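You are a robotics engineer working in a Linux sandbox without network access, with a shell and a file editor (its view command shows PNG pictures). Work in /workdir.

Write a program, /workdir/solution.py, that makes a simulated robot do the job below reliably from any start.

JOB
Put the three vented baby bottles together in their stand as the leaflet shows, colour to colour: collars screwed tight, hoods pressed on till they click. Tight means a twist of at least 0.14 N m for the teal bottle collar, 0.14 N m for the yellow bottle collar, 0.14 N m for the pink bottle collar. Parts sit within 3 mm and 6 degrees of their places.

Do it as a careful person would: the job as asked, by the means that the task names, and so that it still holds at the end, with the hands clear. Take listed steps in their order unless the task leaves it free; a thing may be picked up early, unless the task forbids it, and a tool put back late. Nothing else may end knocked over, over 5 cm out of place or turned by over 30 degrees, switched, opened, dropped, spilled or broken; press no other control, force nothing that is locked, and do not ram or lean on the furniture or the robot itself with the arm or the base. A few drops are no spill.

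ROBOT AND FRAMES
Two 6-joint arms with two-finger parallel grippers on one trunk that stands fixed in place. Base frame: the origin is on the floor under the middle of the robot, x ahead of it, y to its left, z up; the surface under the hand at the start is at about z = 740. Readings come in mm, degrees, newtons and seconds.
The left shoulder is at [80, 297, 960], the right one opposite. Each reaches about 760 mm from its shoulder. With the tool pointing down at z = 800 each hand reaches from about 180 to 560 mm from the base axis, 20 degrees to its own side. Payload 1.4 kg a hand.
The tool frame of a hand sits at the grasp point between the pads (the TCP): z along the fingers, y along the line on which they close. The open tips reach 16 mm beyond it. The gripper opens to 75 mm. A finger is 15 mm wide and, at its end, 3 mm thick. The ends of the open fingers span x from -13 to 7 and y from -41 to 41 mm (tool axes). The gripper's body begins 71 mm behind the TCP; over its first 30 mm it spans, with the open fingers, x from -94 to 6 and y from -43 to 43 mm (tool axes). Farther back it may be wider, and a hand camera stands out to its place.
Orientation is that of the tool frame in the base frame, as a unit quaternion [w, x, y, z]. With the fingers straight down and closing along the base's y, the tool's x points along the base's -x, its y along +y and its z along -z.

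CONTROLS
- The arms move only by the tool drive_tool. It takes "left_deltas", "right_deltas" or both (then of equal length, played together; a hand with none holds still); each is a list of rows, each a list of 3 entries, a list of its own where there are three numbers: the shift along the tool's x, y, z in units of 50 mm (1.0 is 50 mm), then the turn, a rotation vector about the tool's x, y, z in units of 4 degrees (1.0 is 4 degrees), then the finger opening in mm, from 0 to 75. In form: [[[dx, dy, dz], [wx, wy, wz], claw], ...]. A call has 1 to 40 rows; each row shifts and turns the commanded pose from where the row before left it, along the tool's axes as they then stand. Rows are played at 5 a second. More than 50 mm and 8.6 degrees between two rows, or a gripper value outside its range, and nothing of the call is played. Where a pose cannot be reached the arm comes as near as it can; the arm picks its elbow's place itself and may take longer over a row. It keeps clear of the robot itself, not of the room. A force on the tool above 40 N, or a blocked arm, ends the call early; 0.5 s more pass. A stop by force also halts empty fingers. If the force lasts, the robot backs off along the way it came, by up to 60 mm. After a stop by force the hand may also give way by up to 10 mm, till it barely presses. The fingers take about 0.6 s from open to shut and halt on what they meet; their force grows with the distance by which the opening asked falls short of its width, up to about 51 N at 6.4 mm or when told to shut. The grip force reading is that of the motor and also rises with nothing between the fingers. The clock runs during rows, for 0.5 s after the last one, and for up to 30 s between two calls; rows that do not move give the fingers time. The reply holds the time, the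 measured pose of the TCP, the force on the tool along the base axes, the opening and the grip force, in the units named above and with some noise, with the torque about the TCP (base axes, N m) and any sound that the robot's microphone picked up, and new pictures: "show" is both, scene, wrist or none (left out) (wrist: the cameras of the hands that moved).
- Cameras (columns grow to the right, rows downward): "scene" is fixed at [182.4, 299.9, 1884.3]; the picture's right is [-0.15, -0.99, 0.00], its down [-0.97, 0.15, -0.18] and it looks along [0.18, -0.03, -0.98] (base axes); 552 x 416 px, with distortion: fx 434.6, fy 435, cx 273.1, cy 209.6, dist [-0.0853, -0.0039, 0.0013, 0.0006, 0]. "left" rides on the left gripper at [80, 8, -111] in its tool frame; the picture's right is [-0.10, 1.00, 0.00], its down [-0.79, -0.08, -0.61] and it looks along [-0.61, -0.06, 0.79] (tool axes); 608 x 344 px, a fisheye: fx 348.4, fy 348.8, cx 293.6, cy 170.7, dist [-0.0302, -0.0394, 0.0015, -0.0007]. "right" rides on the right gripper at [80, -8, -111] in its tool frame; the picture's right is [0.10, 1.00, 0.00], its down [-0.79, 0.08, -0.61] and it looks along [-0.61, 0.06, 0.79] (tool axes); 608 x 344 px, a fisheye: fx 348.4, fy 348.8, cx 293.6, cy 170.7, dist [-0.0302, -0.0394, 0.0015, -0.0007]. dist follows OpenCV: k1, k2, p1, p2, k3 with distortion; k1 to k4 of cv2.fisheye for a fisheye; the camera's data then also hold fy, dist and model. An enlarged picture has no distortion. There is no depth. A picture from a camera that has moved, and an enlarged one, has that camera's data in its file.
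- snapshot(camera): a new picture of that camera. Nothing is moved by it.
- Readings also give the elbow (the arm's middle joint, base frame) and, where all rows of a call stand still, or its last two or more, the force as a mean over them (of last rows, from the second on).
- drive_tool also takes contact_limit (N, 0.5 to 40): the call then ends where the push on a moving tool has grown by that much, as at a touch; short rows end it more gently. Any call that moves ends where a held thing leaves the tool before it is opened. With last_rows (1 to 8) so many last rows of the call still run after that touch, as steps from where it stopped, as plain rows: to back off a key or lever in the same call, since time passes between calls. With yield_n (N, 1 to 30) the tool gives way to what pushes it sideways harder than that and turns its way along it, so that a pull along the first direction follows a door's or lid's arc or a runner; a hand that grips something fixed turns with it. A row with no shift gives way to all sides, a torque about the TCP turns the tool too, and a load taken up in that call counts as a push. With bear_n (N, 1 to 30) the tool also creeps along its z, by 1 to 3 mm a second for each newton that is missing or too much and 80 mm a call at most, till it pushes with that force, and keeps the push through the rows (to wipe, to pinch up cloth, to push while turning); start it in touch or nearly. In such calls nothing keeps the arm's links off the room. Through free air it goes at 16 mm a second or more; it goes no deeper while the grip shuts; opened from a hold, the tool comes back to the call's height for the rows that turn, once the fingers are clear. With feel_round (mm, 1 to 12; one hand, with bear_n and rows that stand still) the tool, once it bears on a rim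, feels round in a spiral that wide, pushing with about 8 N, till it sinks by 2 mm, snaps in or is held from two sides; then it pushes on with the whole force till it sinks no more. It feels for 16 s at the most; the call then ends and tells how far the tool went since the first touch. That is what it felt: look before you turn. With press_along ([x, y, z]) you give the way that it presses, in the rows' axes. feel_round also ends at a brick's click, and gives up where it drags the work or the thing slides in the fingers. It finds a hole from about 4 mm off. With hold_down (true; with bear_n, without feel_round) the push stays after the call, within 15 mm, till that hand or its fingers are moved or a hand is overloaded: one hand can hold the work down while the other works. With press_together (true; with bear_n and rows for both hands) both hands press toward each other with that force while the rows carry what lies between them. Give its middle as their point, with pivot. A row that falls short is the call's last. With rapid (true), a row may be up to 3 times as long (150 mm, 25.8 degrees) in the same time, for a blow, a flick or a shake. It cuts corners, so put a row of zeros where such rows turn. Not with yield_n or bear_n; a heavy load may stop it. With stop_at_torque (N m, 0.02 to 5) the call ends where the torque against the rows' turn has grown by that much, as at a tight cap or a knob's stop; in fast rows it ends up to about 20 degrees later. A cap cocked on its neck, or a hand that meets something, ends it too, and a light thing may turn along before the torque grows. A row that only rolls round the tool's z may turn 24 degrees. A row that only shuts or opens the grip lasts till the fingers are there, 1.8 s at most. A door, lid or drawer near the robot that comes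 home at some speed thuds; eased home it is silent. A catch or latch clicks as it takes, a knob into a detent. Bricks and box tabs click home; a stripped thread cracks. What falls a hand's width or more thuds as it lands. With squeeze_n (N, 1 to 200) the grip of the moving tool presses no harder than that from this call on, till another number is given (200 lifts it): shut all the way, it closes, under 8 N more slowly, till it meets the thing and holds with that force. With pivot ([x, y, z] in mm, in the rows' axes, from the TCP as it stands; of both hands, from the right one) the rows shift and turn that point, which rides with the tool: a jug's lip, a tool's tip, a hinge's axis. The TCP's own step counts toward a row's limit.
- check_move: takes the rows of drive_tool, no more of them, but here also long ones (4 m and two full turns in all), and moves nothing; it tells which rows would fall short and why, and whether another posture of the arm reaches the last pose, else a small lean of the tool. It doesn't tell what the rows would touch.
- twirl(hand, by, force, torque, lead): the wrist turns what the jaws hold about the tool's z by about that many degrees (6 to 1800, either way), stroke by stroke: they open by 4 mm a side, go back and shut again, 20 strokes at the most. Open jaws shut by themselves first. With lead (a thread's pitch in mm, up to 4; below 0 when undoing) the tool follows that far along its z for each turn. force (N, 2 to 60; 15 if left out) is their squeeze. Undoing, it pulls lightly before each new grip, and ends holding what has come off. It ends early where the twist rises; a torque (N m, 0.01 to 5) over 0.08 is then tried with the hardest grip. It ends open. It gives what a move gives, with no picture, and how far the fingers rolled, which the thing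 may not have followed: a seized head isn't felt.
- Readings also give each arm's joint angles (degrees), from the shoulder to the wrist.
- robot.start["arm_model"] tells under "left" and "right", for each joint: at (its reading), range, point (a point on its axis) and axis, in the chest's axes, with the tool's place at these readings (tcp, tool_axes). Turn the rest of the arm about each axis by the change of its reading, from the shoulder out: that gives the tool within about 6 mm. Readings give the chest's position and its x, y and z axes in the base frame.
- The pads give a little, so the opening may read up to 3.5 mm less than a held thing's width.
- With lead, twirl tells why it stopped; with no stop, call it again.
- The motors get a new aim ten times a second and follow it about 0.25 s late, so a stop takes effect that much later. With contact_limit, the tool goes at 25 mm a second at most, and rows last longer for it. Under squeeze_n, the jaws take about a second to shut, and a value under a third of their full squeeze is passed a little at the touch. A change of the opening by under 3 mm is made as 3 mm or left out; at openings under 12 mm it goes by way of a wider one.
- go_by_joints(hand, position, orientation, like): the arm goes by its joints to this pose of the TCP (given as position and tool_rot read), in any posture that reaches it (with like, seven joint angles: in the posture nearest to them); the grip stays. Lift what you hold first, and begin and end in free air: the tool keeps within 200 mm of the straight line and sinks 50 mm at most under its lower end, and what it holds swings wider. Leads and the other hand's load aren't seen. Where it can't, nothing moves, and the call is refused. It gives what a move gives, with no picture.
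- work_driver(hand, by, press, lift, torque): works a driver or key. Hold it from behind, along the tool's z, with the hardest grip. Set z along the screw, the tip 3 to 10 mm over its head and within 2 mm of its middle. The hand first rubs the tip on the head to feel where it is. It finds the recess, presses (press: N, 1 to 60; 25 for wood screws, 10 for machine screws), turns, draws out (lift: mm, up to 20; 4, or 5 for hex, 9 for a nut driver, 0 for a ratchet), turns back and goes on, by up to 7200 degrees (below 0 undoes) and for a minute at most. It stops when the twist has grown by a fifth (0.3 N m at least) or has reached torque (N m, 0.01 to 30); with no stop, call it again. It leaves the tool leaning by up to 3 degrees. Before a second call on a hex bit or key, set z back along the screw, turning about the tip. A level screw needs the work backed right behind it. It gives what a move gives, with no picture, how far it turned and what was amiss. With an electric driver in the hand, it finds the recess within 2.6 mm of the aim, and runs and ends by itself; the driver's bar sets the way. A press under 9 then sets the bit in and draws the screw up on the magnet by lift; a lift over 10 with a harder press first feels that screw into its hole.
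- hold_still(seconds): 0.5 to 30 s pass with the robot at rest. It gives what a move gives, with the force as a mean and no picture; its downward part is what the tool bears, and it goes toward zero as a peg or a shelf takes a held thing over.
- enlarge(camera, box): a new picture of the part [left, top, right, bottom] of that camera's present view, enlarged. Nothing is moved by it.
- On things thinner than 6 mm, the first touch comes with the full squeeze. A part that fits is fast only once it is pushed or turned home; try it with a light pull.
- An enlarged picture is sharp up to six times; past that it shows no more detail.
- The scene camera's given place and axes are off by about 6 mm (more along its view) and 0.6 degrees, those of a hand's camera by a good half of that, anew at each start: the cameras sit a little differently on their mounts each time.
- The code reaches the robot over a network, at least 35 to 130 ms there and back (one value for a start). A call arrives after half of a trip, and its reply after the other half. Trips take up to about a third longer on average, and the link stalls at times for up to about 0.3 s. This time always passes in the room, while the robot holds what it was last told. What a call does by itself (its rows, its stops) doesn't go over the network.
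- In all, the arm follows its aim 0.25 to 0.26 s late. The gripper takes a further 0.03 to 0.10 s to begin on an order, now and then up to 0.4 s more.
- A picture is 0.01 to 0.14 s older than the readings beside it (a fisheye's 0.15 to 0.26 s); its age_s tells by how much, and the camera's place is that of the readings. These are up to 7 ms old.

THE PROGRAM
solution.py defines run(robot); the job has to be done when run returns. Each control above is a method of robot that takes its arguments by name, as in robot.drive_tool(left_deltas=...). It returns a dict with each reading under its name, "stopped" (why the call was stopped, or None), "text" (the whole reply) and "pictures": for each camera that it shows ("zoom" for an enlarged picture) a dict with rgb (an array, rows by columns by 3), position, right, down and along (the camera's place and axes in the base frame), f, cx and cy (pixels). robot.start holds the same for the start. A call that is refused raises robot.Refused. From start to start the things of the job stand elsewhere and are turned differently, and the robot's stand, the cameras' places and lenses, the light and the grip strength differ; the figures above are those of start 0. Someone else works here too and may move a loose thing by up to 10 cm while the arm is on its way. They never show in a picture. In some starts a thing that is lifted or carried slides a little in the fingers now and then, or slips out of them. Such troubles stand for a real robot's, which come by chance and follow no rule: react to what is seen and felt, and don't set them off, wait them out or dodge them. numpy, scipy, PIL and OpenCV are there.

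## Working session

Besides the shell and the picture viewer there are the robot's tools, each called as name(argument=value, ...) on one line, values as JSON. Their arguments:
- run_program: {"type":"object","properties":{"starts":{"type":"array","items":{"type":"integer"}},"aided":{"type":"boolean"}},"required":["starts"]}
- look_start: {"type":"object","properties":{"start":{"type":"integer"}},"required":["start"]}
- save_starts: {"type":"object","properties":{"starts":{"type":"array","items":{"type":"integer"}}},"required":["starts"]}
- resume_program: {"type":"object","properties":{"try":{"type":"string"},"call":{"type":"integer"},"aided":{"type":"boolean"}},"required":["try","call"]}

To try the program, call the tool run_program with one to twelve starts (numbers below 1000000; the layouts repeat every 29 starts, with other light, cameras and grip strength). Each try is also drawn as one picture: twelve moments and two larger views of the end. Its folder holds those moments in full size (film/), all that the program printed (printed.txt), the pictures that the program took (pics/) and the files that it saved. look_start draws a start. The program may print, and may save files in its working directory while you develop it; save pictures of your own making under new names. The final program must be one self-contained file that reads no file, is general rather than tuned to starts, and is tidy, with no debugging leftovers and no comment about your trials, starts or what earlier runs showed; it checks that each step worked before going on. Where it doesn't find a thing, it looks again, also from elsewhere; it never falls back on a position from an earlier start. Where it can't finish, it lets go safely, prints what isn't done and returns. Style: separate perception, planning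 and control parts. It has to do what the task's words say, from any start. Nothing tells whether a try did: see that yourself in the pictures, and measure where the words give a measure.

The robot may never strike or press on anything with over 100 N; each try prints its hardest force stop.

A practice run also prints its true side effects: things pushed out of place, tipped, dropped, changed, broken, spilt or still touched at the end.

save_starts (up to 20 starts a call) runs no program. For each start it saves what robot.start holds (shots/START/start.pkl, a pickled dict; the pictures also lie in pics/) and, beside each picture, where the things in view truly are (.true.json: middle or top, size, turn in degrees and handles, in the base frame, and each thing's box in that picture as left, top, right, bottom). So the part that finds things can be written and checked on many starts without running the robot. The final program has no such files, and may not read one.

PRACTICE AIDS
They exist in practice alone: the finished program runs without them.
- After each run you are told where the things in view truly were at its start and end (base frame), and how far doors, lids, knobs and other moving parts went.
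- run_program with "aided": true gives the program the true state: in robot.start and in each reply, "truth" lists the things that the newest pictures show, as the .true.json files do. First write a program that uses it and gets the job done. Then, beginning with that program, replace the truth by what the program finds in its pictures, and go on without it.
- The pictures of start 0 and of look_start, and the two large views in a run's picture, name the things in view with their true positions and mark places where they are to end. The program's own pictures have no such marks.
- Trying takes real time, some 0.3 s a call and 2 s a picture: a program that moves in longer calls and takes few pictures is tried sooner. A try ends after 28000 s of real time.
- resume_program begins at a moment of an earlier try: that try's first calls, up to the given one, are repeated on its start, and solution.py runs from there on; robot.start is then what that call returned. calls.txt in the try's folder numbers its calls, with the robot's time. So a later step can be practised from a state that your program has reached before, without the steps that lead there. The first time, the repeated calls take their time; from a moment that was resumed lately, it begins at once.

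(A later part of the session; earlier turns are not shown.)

```bash
cd /workdir && wc -l src/*.py && cat src/e_eyes.py
```

```text
   189 src/a_geometry.py
   364 src/b_vision.py
   285 src/c_finding.py
   162 src/d_atlas.py
   199 src/e_eyes.py
   269 src/f_planning.py
   168 src/g_control.py
   419 src/h_job.py
  2055 total


# ======================================================================================
# Perception, part 4: taking pictures and keeping track of every part.
# ======================================================================================

INVENTORY = [(kind, colour) for kind in ("well", "collar", "hood") for colour in COLOURS] \
    + [(kind, None) for kind in ("bottle", "vent", "teat")] * 3

Handling = collections.namedtuple("Handling", "grip width squeeze seat entry narrow mouth slack")
Handling.__doc__ = """How a part is held and where it goes.

grip, width, squeeze: the height at which it is pinched, its width there, and the force on it (N).
seat: the height of its foot in the stand; entry: how far above that it is clear of what lies below;
narrow: how far above that the close fit begins; mouth: the height on the part of the rim that enters that fit;
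slack: how much higher than its seat it may seem and still be home.
"""
HANDLING = {"bottle": Handling(64.0, 52.0, 25, 8.0, 24.0, 22.0, 0.0, 5.0),
            "vent": Handling(84.5, 14.0, 15, 44.0, 72.0, 4.0, 68.0, 1.8),
            "teat": Handling(10.5, 30.4, 8, 118.0, 13.0, 2.5, 0.0, 1.8),
            "collar": Handling(9.5, 49.0, 25, 109.0, 49.0, 8.0, 0.0, 3.0),
            "capped": Handling(105.5, 49.0, 35, 8.0, 24.0, 22.0, 0.0, 5.0),
            "hood": Handling(13.0, 50.5, 30, 120.0, 38.0, 3.0, 0.0, 2.0)}


def sits(part, seat, squeezed=False):
    """Whether a part is down on its seat. A squeezed teat stays a little above it until it is let go."""
    how = HANDLING[part.kind]
    above, aside = (part.at(how.mouth) - seat.at(how.mouth))[2], flat_distance(part.at(how.mouth), seat.foot)
    hovers = squeezed and part.kind == "teat" and above < 4 and aside < 1.3
    return bool((hovers or above < how.slack and aside < 3.5) and angle_between(part.axis, UP) < 4.5 * DEG)


class Eyes:
    """Knows what is where: the loose parts and wells (in the atlas), what the wells hold, and the fixtures."""

    def __init__(self, robot, arms, atlas):
        self.robot, self.arms, self.atlas = robot, arms, atlas
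        self.stacks = {colour: [] for colour in COLOURS}
        self.inventory = list(INVENTORY)
        self.slabs, self.merits, self.confirmed = [], {}, []

    def known(self, kind, colour=None):
        """The loose parts or wells of a kind, the surest first."""
        bodies = [body for body in self.atlas.bodies if body.kind == kind and colour in (None, body.colour)]
        return sorted(bodies, key=lambda body: -self.merits[body])

    def well(self, colour):
        return next(iter(self.known("well", colour)), None)

    def held(self):
        return [arm.held.carried(*arm.pose()) for arm in self.arms.values() if arm.held]

    def stacked(self):
        return [part for well in self.known("well") for part in well.contents()]

    def things(self):
        return self.atlas.bodies + self.stacked() + self.slabs

    def note(self, body, merit=1.0, spread=(30, 30, 0.3)):
        if body.kind == "well":
            body.stack = self.stacks[body.colour]
        self.atlas.add(body, spread)
        self.merits[body] = merit

    def forget(self, body):
        if body in self.merits:
            self.atlas.remove(body)
            del self.merits[body]

    def patterns(self, entries):
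        return [Body(kind, colour, np.zeros(3), stack=self.stacks[colour] if kind == "well" else ())
                for kind, colour in dict.fromkeys(entries)]

    def missing(self):
        """Patterns of the parts whose place isn't known."""
        present = self.atlas.bodies + [part for stack in self.stacks.values() for part in stack] + self.held()
        return self.patterns((kind, colour) for kind, colour in self.inventory if self.inventory.count((kind, colour))
                             > sum(body.kind == kind and colour in (None, body.colour) for body in present))

    def unite(self, colour):
        """From now on a bottle and what is screwed onto it count as one part."""
        for entry in (("bottle", None), ("vent", None), ("teat", None), ("collar", colour)):
            self.inventory.remove(entry)
        self.inventory.append(("capped", colour))
        self.stacks[colour][:] = [Body("capped", colour, self.stacks[colour][0].foot)]

    def scene_view(self):
        """The scene camera's picture of the table, put together from enlarged tiles."""
        whole = View(self.robot.start["pictures"]["scene"])
        corners = whole.project(list(itertools.product((150, 480, 820), (-550, 100, 750), (TABLE, TABLE + 120))))
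        low, high = np.maximum(corners.min(0), 0), np.minimum(corners.max(0), whole.size)
        cuts = [np.linspace(a, b, int((b - a) / 220) + 2) for a, b in zip(low, high)]
        boxes = [np.clip([left - 8, top - 8, right + 8, bottom + 8], 0, np.tile(whole.size, 2))
                 for left, right in zip(cuts[0], cuts[0][1:]) for top, bottom in zip(cuts[1], cuts[1][1:])]
        view = View(mosaic([self.robot.enlarge(camera="scene", box=box.astype(int).tolist())["pictures"]["zoom"]
                            for box in boxes]))
        return view, SceneCamera(view)

    def hand_view(self, arm, calibrate):
        picture = self.robot.snapshot(camera=arm.side)["pictures"][arm.side]
        if calibrate:
            self.atlas.learn_mount(arm.side, picture, arm.gap)
        return View(picture), HandCamera(arm.side, arm.q, arm.slack)

    def look(self, arm=None, survey=False, toppled=False):
        """Takes a picture with a hand's camera or the scene's and brings the knowledge up to date by it."""
        view, camera = self.hand_view(arm, survey) if arm else self.scene_view()
        view.eye, view.axes = camera.pose(self.atlas.state[Atlas.COLUMNS[camera.name]])
        if arm:
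            hide_fingers(view, *arm.pose(), arm.gap)
        self.atlas.orient(view, camera, self.things() + self.held())
        self.confirmed = self.review(view, camera, 10 if arm and not survey else 30)
        self.discover(view, camera, self.confirmed, self.patterns(self.inventory) if survey else self.missing(), toppled)
        return view

    def review(self, view, camera, most):
        """Learns from the parts that are where they were, and forgets those where the bare table shows."""
        screens = self.things() + self.held()
        confirmed = self.atlas.learn(view, camera, screens, most)
        for body in self.atlas.landmarks(view):
            others = besides(screens, body)
            if body in confirmed and not miscoloured(view, body, others):
                self.merits[body] += 1
                if body.kind == "bottle":
                    body.colour = band_colour(view, body, others) or body.colour
            elif body in confirmed or (colour_share(view, body, others, view.palette().maps["table"]) or 0) > 0.7:
                self.forget(body)
        return [body for body in confirmed if body in self.merits]

    def discover(self, view, camera, confirmed, wanted, toppled):
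        """Searches a view for parts; a find replaces a part of its kind that wasn't confirmed in that spot."""
        if not wanted:
            return
        doubtful = [body for body in self.atlas.landmarks(view) if body not in confirmed]
        known = besides(self.atlas.bodies, *doubtful) + self.stacked() + self.held()
        found = find_parts(Plan([view]), wanted, known, self.slabs, toppled)
        for body, merit in found.items():
            rivals = [other for other in doubtful if other in self.merits and material(other) == material(body)
                      and overlap_in(view, body, other)]
            if all(self.merits[rival] < 2.5 for rival in rivals) and not any(
                    clash(body, other) for other in besides(self.atlas.bodies, *rivals)):
                for rival in rivals:
                    self.forget(rival)
                if body.kind == "bottle":
                    body.colour = band_colour(view, body, known + besides(found, body))
                self.note(body, merit, (30, 30, 0.3 if stands(body) else 2))
        self.confirmed += self.atlas.learn(view, camera, self.things() + self.held(), among=list(found))

    def screens(self, part):
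        """All things but the one that stands for this part."""
        return [thing for thing in self.things() + self.held() if not (
            isinstance(thing, Body) and thing.kind == part.kind and np.allclose(thing.foot, part.foot, atol=9))]

    def locate(self, view, guess, sway=0.0):
        """A close measurement of a part that is about where it is thought to be, or None if it doesn't show there."""
        others = self.screens(guess)
        _, guess = confirm(view, guess, others)
        fit = Fit(view, guess, others, (3, 3, 2), sway)
        return fit.body if fit.quality > 0.5 and fit.count >= 25 else None

    def seat(self, view, well, part):
        """Where a part belongs in a well, going by the bottle under it where the view shows that."""
        base = well.contents()[0] if well.stack and part.kind not in ("bottle", "capped") else well
        seen = self.locate(view, base) or base
        return part.moved(seen.at(HANDLING[part.kind].seat - (base.foot - well.foot)[2]), UP)

    def find_on_seat(self, view, seat):
        """The part that is on a seat, askew or not, or None."""
        others = self.screens(seat)
        turns = [np.zeros(3)] + [tilt * DEG * heading(k * 45 * DEG) for tilt in (9, 18) for k in range(8)]
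        shifts = np.array(list(itertools.product((-4, -2, 0, 2, 4), (-4, -2, 0, 2, 4), np.arange(-4, 13, 1.5))))
        fit = seek(view, seat, others, turns, shifts, (2, 2, 3), HANDLING[seat.kind].mouth)
        coloured = (colour_share(view, fit.body, others, view.palette().maps[material(seat)]) or 0) > 0.5
        return fit.body if fit.quality > (0.55 if coloured else 0.75) and fit.count >= 25 else None

    def audit(self, view, well):
        """Checks the top part in a well: tells whether it sits right, or None if the view doesn't show it.

        A part that is askew counts as loose from now on.
        """
        seat = self.seat(view, well, well.stack[-1])
        seen = self.find_on_seat(view, seat)
        if seen and not sits(seen, seat):
            well.stack.pop()
            self.note(seen, 3, (2, 2, 2))
        return seen and sits(seen, seat)

    def refit_held(self, view, arm):
        """Measures how the part sits in the fingers, allowing that it has slid or swung; tells whether it could."""
        tcp, axes = arm.pose()
        known, across = arm.held.carried(tcp, axes), axes[:, 1]
        give = max(1 - arm.gap / HANDLING["teat"].width, 0) * (known.kind == "teat")
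        shifts = np.arange(-6, 12.1)[:, None, None] * -UP + np.array([-2, 0, 2])[:, None] * np.cross(across, UP)
        fit = seek(view, known, self.things(), np.arange(-50, 51, 5)[:, None] * DEG * across, shifts.reshape(-1, 3),
                   (1, 1, 2), (PINCH - arm.held.foot) @ arm.held.axis, np.eye(3) - give * np.outer(across, across))
        if fit.quality > 0.5:
            arm.held = fit.body.within(tcp, axes)
        return fit.quality > 0.5
```

```bash
cd /workdir && cat src/h_job.py
```

```text
# ======================================================================================
# Control, part 2: the skills. Each checks its outcome and raises Setback if it failed.
# ======================================================================================

class Hands:
    RUN_DOWN = 570 * DEG
    SCREW_PUSH = 11.0
    TIGHT = 0.55
    SCREWED_SEAT = 104.0

    def __init__(self, rig, eyes, planner):
        self.rig, self.arms, self.eyes, self.planner = rig, rig.arms, eyes, planner
        self.last_handled = None

    def other(self, arm):
        return self.arms["left" if arm.side == "right" else "right"]

    def go(self, arm, goal, more=()):
        arm.travel(self.planner.route(arm, goal, more))

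    def park(self, arm):
        goal = (WAITING if arm.held else PARKED)[arm.side]
        if np.abs(arm.q - goal).max() > 5 * DEG:
            self.go(arm, goal)

    def use(self, side):
        self.park(self.other(self.arms[side]))
        return self.arms[side]

    def inspect(self, arm, landmark, near):
        """Makes sure from well above that a loose part or a well is still where it was."""
        self.last_handled = arm, landmark
        for q in self.planner.vantages(arm, landmark, near)[:5:4]:
            self.go(arm, q)
            view = self.eyes.look(arm)
            if landmark in self.eyes.confirmed or landmark not in self.eyes.merits:
                break
        if landmark not in self.eyes.confirmed:
            for body in self.eyes.known("well") if landmark.kind == "well" else [landmark]:
                self.eyes.forget(body)
            raise Setback(f"the {landmark} is not where it was")

    def reach_for(self, arm, part, held, axes):
        """Brings the open fingers round a part; returns the part as measured on the way."""
        tcp, axes = carrying(held, part, axes)
        arm.grip(opening_for(part))
        self.go(arm, arm.model.joints(tcp - APPROACH * axes[:, 2], axes))
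        view = self.eyes.look(arm)
        seen = self.eyes.locate(view, part, 0 if stands(part) else 4 * DEG)
        if seen is None:
            self.eyes.forget(part)
            raise Setback(f"the {part} is not to be seen in front of the hand")
        tcp, axes = carrying(held, seen, axes)
        arm.glide(tcp + 2 * UP, axes)
        arm.settle(PINCH, tcp + axes @ PINCH, 1.8, 1.5)
        return seen

    def close_on(self, arm, part):
        how = HANDLING[part.kind]
        arm.grip(how.width + 7)
        arm.grip(0, how.squeeze)
        if not self.grips(arm, part):
            raise Setback(f"the fingers missed the {part}")

    def grips(self, arm, part):
        return arm.claw == 0 and 0.55 * HANDLING[part.kind].width < arm.gap < HANDLING[part.kind].width + 5

    def leave(self, arm, part):
        """Opens the fingers and draws them back along themselves."""
        arm.grip(opening_for(part))
        arm.held = None
        tcp, axes = arm.pose()
        arm.glide(tcp - APPROACH * axes[:, 2] + 2 * UP, axes)

    def pick(self, move, well=None):
        """Picks up a loose part, or the top one out of a well."""
        arm, part = self.use(move.side), move.part
        _, axes = self.planner.stance(arm.side, move.held, part)
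        self.inspect(arm, well or part, arm.model.joints(*carrying(move.held, part, axes)))
        part = well.contents()[-1] if well else part
        if part.colour != move.held.colour:
            raise Setback(f"the {move.held} has turned out to be {part.colour}")
        seen = self.reach_for(arm, part, move.held, self.planner.stance(arm.side, move.held, part)[1])
        self.close_on(arm, part)
        tcp, axes = arm.pose()
        arm.held = centred(seen.within(tcp, axes))
        if well:
            well.stack.pop()
        self.eyes.forget(part)
        arm.glide(tcp + way_out(part, axes), axes)
        return arm

    def put_down(self, arm, spot):
        """Stands the held part on the table."""
        _, axes = self.planner.stance(arm.side, arm.held, spot)
        for height in (70, 14):
            tcp, axes = carrying(arm.held, spot.moved(spot.foot + height * UP), axes)
            if height == 70:
                self.go(arm, arm.model.joints(tcp, axes))
            else:
                arm.glide(tcp, axes)
            self.eyes.refit_held(self.eyes.look(arm), arm)
        arm.glide(*carrying(arm.held, spot.moved(spot.foot - 2.5 * UP), axes), pace=5)
        part = spot.moved(np.r_[arm.where(arm.held.foot)[:2], spot.foot[2]])
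        self.last_handled = arm, part
        self.leave(arm, part)
        self.eyes.note(part, 3, (2, 2, 0.3))

    def sight_seat(self, arm, well):
        """Measures the held part and, if the picture has room for it, its seat; returns the seat."""
        view = self.eyes.look(arm)
        if not self.eyes.refit_held(view, arm):
            raise Setback(f"the {arm.held} is not to be seen in the fingers")
        if well not in self.eyes.merits:
            raise Setback(f"the {well} is not where it was")
        return self.eyes.seat(view, well, arm.held)

    def insert(self, arm, well):
        """Sets the held part into a well, or onto what the well holds."""
        how = HANDLING[arm.held.kind]
        seat = arm.held.moved(well.at(how.seat), UP)
        _, axes = self.planner.stance(arm.side, arm.held, seat)
        self.inspect(arm, well, arm.model.joints(*carrying(arm.held, seat, axes)))
        seat = seat.moved(well.at(how.seat))
        tcp, axes = carrying(arm.held, seat, self.planner.stance(arm.side, arm.held, seat)[1])
        self.go(arm, arm.model.joints(tcp + way_out(seat, axes), axes))
        self.sight_seat(arm, well)
        if not any(self.lower(arm, well, axes) and (seat.kind != "hood" or self.press_home(arm)) for _ in range(4)):
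            if seat.kind == "hood":
                raise Setback(f"the {seat} doesn't click")
        well.stack.append(seat.moved(how.seat * UP))
        self.last_handled = arm, seat
        self.leave(arm, seat)
        self.eyes.atlas.loosen(well, (1, 1, 0))
        self.check_seated(arm, well)

    def lower(self, arm, well, axes):
        """Lines the held part up over its seat and lets it down; tells whether it has gone all the way."""
        how = HANDLING[arm.held.kind]
        arm.glide(*carrying(arm.held, arm.held.moved(well.at(how.seat + how.narrow + 9), UP), axes), pace=8)
        for _ in range(2):
            seat = self.sight_seat(arm, well)
            if not arm.settle(arm.held.at(how.mouth), seat.at(how.mouth + how.narrow), 1.5 if how.narrow > 20 else 0.7):
                break
        if how.narrow > 20:
            arm.sink(arm.held.foot, seat.foot[2] + how.narrow - 5)
            arm.glide(*carrying(arm.held, seat.moved(seat.at(-3)), axes), pace=6)
        else:
            arm.sink(arm.held.foot, seat.foot[2] - 4)
        seat = self.sight_seat(arm, well)
        return sits(arm.held.carried(*arm.pose()), seat, squeezed=True)

    def press_home(self, arm):
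        """Pushes the held hood down harder and harder until it clicks."""
        q, self.rig.heard = arm.q, ""
        arm.grip(0, 42)
        for force in (12, 18, 23, 27, 31, 34):
            arm.follow([q, q], push=[force - 3, force])
            if "snap" in self.rig.heard:
                break
        arm.follow([arm.q] * 3, push=[0.6 * force, 0.25 * force, 0])
        return "snap" in self.rig.heard

    def check_seated(self, arm, well):
        """Looks, if need be from elsewhere, whether the top part in a well sits as it should."""
        part = well.contents()[-1]
        verdict = self.eyes.audit(self.eyes.look(arm), well)
        if verdict is None:
            for q in self.planner.vantages(arm, part, arm.q)[:25:12]:
                self.go(arm, q)
                verdict = self.eyes.audit(self.eyes.look(arm), well)
                if verdict is not None:
                    break
            else:
                well.stack.pop()
        if not verdict:
            raise Setback(f"the {part} doesn't sit right")

    def run_down(self, well):
        """Screws a collar down its bottle's neck in the stand, stroke by stroke."""
        collar = well.contents()[-1]
        side, held, axes, stroke = self.planner.screwing(collar)
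        arm = self.use(side)
        self.inspect(arm, well, arm.model.joints(*carrying(held, collar, axes)))
        collar = self.reach_for(arm, well.contents()[-1], held, axes)
        top, bottom = collar.at(HANDLING["collar"].grip), well.at(self.SCREWED_SEAT + HANDLING["collar"].grip)
        strokes = int(np.ceil(self.RUN_DOWN / stroke))
        for k in range(strokes):
            self.close_on(arm, collar)
            centre = np.r_[top[:2], max(top[2] - 5 * k / strokes, bottom[2])]
            arm.orbit(centre, UP, stroke, self.SCREW_PUSH, 5 / strokes, axes)
            arm.follow([arm.q] * 2)
            if k + 1 < strokes:
                arm.grip(opening_for(collar))
                centre[2] = max(centre[2] - 5 / strokes, bottom[2])
                arm.orbit(centre, UP, -stroke, start=rot_z(-stroke) @ axes)
                arm.settle(PINCH, centre, 2.0, 2.0)
        self.leave(arm, collar)
        view = self.eyes.look(arm)
        bottle = self.eyes.locate(view, well.contents()[0])
        seen = self.eyes.locate(view, collar.moved(collar.at(-3)), 2 * DEG)
        if not (bottle and seen):
            raise Setback(f"the {collar} is not to be seen on its bottle")
        well.stack[-1].foot = well.stack[0].foot + (seen.foot - bottle.foot) * UP
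        if well.stack[-1].foot[2] > self.SCREWED_SEAT + 2.5:
            raise Setback(f"the {collar} hasn't gone down its thread")
        self.eyes.unite(well.colour)

    def tighten(self, arm):
        """Has the other hand hold the bottle, and turns the collar until it stops hard."""
        helper = self.other(arm)
        place, axes, stroke, held, helper_axes = self.planner.meeting(arm, helper)
        self.go(arm, arm.model.joints(*carrying(arm.held, place, axes)))
        self.eyes.refit_held(self.eyes.look(arm), arm)
        tcp, axes = arm.pose()
        bottle, hand = arm.held.carried(tcp, axes), tcp + hand_points(arm.side, WIDEST) @ axes.T
        goal, helper_axes = carrying(held, bottle, helper_axes)
        helper.grip(WIDEST)
        self.go(helper, helper.model.joints(goal - APPROACH * helper_axes[:, 2], helper_axes), [hand, bottle.points(2.5)])
        helper.glide(goal, helper_axes)
        helper.settle(PINCH, goal + helper_axes @ PINCH, 2.5, 2.5)
        try:
            helper.grip(59)
            helper.grip(0, 40)
            if not self.grips(helper, bottle):
                raise Setback(f"the second hand missed the {bottle}")
            arm.grip(0, 42)
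            return self.turn_to_stop(arm, bottle.axis, stroke)
        finally:
            if self.grips(arm, bottle):
                self.leave(helper, bottle.moved(bottle.foot))
                self.go(helper, PARKED[helper.side], [hand, bottle.points(2.5)])
            elif self.grips(helper, bottle):
                arm.held, helper.held = None, bottle.within(*helper.pose())

    def turn_to_stop(self, arm, axis, stroke):
        centre, start = arm.where(PINCH), arm.pose()[1]
        for _ in range(5):
            for angle in np.arange(0, stroke, 5 * DEG):
                arm.orbit(centre, axis, 5 * DEG, start=turn(-angle * axis) @ start)
                if arm.moment @ axis > self.TIGHT:
                    arm.follow([arm.q] * 2)
                    return
            arm.grip(66)
            arm.orbit(centre, axis, -stroke, start=turn(-stroke * axis) @ start)
            arm.settle(PINCH, centre, 2.0, 2.0)
            self.close_on(arm, arm.held)
        raise Setback(f"the collar of the {arm.held} doesn't come tight")

    def recover(self):
        """After a setback: notes what has left the fingers, and takes the hands up and away from the things."""
        for arm in self.arms.values():
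            if arm.held and not self.grips(arm, arm.held):
                self.last_handled = arm, resting(arm.held, arm.where(PINCH)[:2])
                arm.held = None
            if not arm.held:
                arm.grip(max(arm.claw, min(arm.gap + 18, WIDEST)))
            if arm.where(PINCH)[2] < 930:
                arm.travel(np.clip(arm.q + np.linspace(0, 9, 4)[1:, None] * Planner.RAISE, JOINT_LOW, JOINT_HIGH), pace=14)


# ======================================================================================
# The job: the leaflet's steps in their order, each for all three bottles.
# ======================================================================================

class Job:
    STEPS = ("bottle", "vent", "teat", "collar", "hood")
    PATIENCE = 14

    def __init__(self, robot):
        atlas = Atlas()
        self.rig = Rig(robot, atlas.models)
        self.eyes = Eyes(robot, self.rig.arms, atlas)
        self.planner = Planner(self.eyes, self.rig.arms)
        self.hands = Hands(self.rig, self.eyes, self.planner)
        self.tight, self.unfound = set(), 0

    def done(self, step, colour):
        kinds = [part.kind for part in self.eyes.stacks[colour]]
        if step == "collar":
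            return "capped" in kinds and colour in self.tight
        return step in kinds or step != "hood" and ("capped", colour) in self.eyes.inventory

    def carry_out(self):
        self.survey()
        for step in self.STEPS:
            setbacks = 0
            while setbacks < self.PATIENCE and not all(self.done(step, colour) for colour in COLOURS):
                try:
                    self.advance(step)
                except Setback as setback:
                    setbacks += 1
                    print(f"Trying again: {setback}.")
                    self.hands.recover()
            if setbacks == self.PATIENCE:
                return

    def survey(self):
        for arm in self.rig.arms.values():
            arm.travel(np.linspace(arm.q, PARKED[arm.side], 9))
        views = [self.eyes.look(survey=True)]
        self.eyes.slabs = sum(find_fixtures(views), [])
        for arm in self.rig.arms.values():
            for q in LOOKOUTS[arm.side]:
                arm.travel(np.linspace(arm.q, q, 9))
                views.append(self.eyes.look(arm, survey=True))
            arm.travel(np.linspace(arm.q, PARKED[arm.side], 9))
        self.eyes.slabs = sum(find_fixtures(views), [])

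    def lookouts(self):
        """Cameras and postures for a search: first round the part last handled, then all over the table."""
        if self.hands.last_handled:
            arm, part = self.hands.last_handled
            for q in self.planner.vantages(arm, part, arm.q)[:25:12]:
                yield arm, q
        yield None, None
        for arm in self.rig.arms.values():
            for q in [WAITING[arm.side]] if arm.held else LOOKOUTS[arm.side]:
                yield arm, q

    def search(self):
        for arm, q in self.lookouts():
            if not self.eyes.missing():
                return
            if arm:
                self.hands.go(self.hands.use(arm.side), q)
            else:
                for arm_in_the_way in self.rig.arms.values():
                    self.hands.park(arm_in_the_way)
            self.eyes.look(arm, toppled=True)

    def advance(self, step):
        """Does the next thing that this step of the leaflet needs."""
        if len(self.eyes.missing()) > self.unfound:
            self.search()
        self.unfound = len(self.eyes.missing())
        wells = [self.eyes.well(colour) for colour in COLOURS if not self.done(step, colour)]
        if None in wells:
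            self.unfound = 0
            raise Setback("the stand is not to be seen")
        wells.sort(key=lambda well: -well.foot[0])
        for arm in self.rig.arms.values():
            if arm.held:
                return self.deliver(arm, [well for well in wells if arm.held.colour in (None, well.colour)])
        for well in wells:
            top = well.stack[-1].kind if well.stack else None
            if step == "collar" and top == "collar":
                return self.hands.run_down(well)
            if step == "collar" and top == "capped":
                grips = self.planner.grips(well.contents()[-1])
                return self.hands.pick(self.planner.move(well.contents()[-1], grips, grips), well)
        self.fetch(step, wells)

    def candidates(self, kind, well, count):
        if kind == "bottle":
            self.name_bottles()
        return self.eyes.known(kind, well.colour)[:1] if kind not in ("vent", "teat") else self.eyes.known(kind)[:count]

    def name_bottles(self):
        """Gives the last bottle the colour that is left over, and looks again at those whose band wasn't seen."""
        bottles = self.eyes.known("bottle")
        named = {body.colour for body in bottles + self.eyes.stacked() if body.kind == "bottle"}
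        nameless = [body for body in bottles if not body.colour]
        if len(nameless) == 1 and len(set(COLOURS) - named) == 1:
            nameless[0].colour, = set(COLOURS) - named
        elif nameless and set(COLOURS) - named:
            arm = self.hands.use("left" if nameless[0].foot[1] > 0 else "right")
            self.hands.inspect(arm, nameless[0], arm.q)
            raise Setback("a bottle's colour wasn't known")

    def fetch(self, step, wells):
        errands, homes = [], {}
        for rank, well in enumerate(wells):
            kind = "capped" if step == "collar" and not well.stack else step
            seat = Body(kind, None if kind in ("vent", "teat") else well.colour, well.at(HANDLING[kind].seat))
            errands += [(part, seat, 3 * rank) for part in self.candidates(kind, well, len(wells))]
            homes[seat] = well
        if not errands:
            self.unfound = 0
            raise Setback(f"no {step} is to be seen")
        move, seat = self.planner.best_move(errands)
        arm = self.hands.pick(move)
        if move.spot:
            self.hands.put_down(arm, move.spot)
        else:
            self.deliver(arm, [homes[seat]])

    def deliver(self, arm, wells):
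        """Takes the part in a hand to one of these wells, or failing that stands it on the table."""
        if arm.held.kind == "capped" and arm.held.colour not in self.tight:
            self.hands.tighten(arm)
            self.tight.add(arm.held.colour)
        for well in wells:
            seat = arm.held.moved(well.at(HANDLING[arm.held.kind].seat), UP)
            if self.planner.stance(arm.side, arm.held, seat)[0] < 60:
                return self.hands.insert(arm, well)
        self.hands.put_down(arm, self.planner.stopover(arm))

    def stand_back(self):
        for arm in self.rig.arms.values():
            if arm.held:
                self.hands.put_down(arm, self.planner.stopover(arm))
            self.hands.park(arm)

    def report(self):
        undone = [f"{colour} {step}" for step in self.STEPS for colour in COLOURS if not self.done(step, colour)]
        print("Not done: " + ", ".join(undone) + "." if undone else "All three bottles are put together.")


def run(robot):
    job = Job(robot)
    for phase in (job.carry_out, job.stand_back):
        try:
            phase()
        except (Setback, robot.Refused) as trouble:
            print(f"Stopping: {trouble}.")
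    job.report()
```

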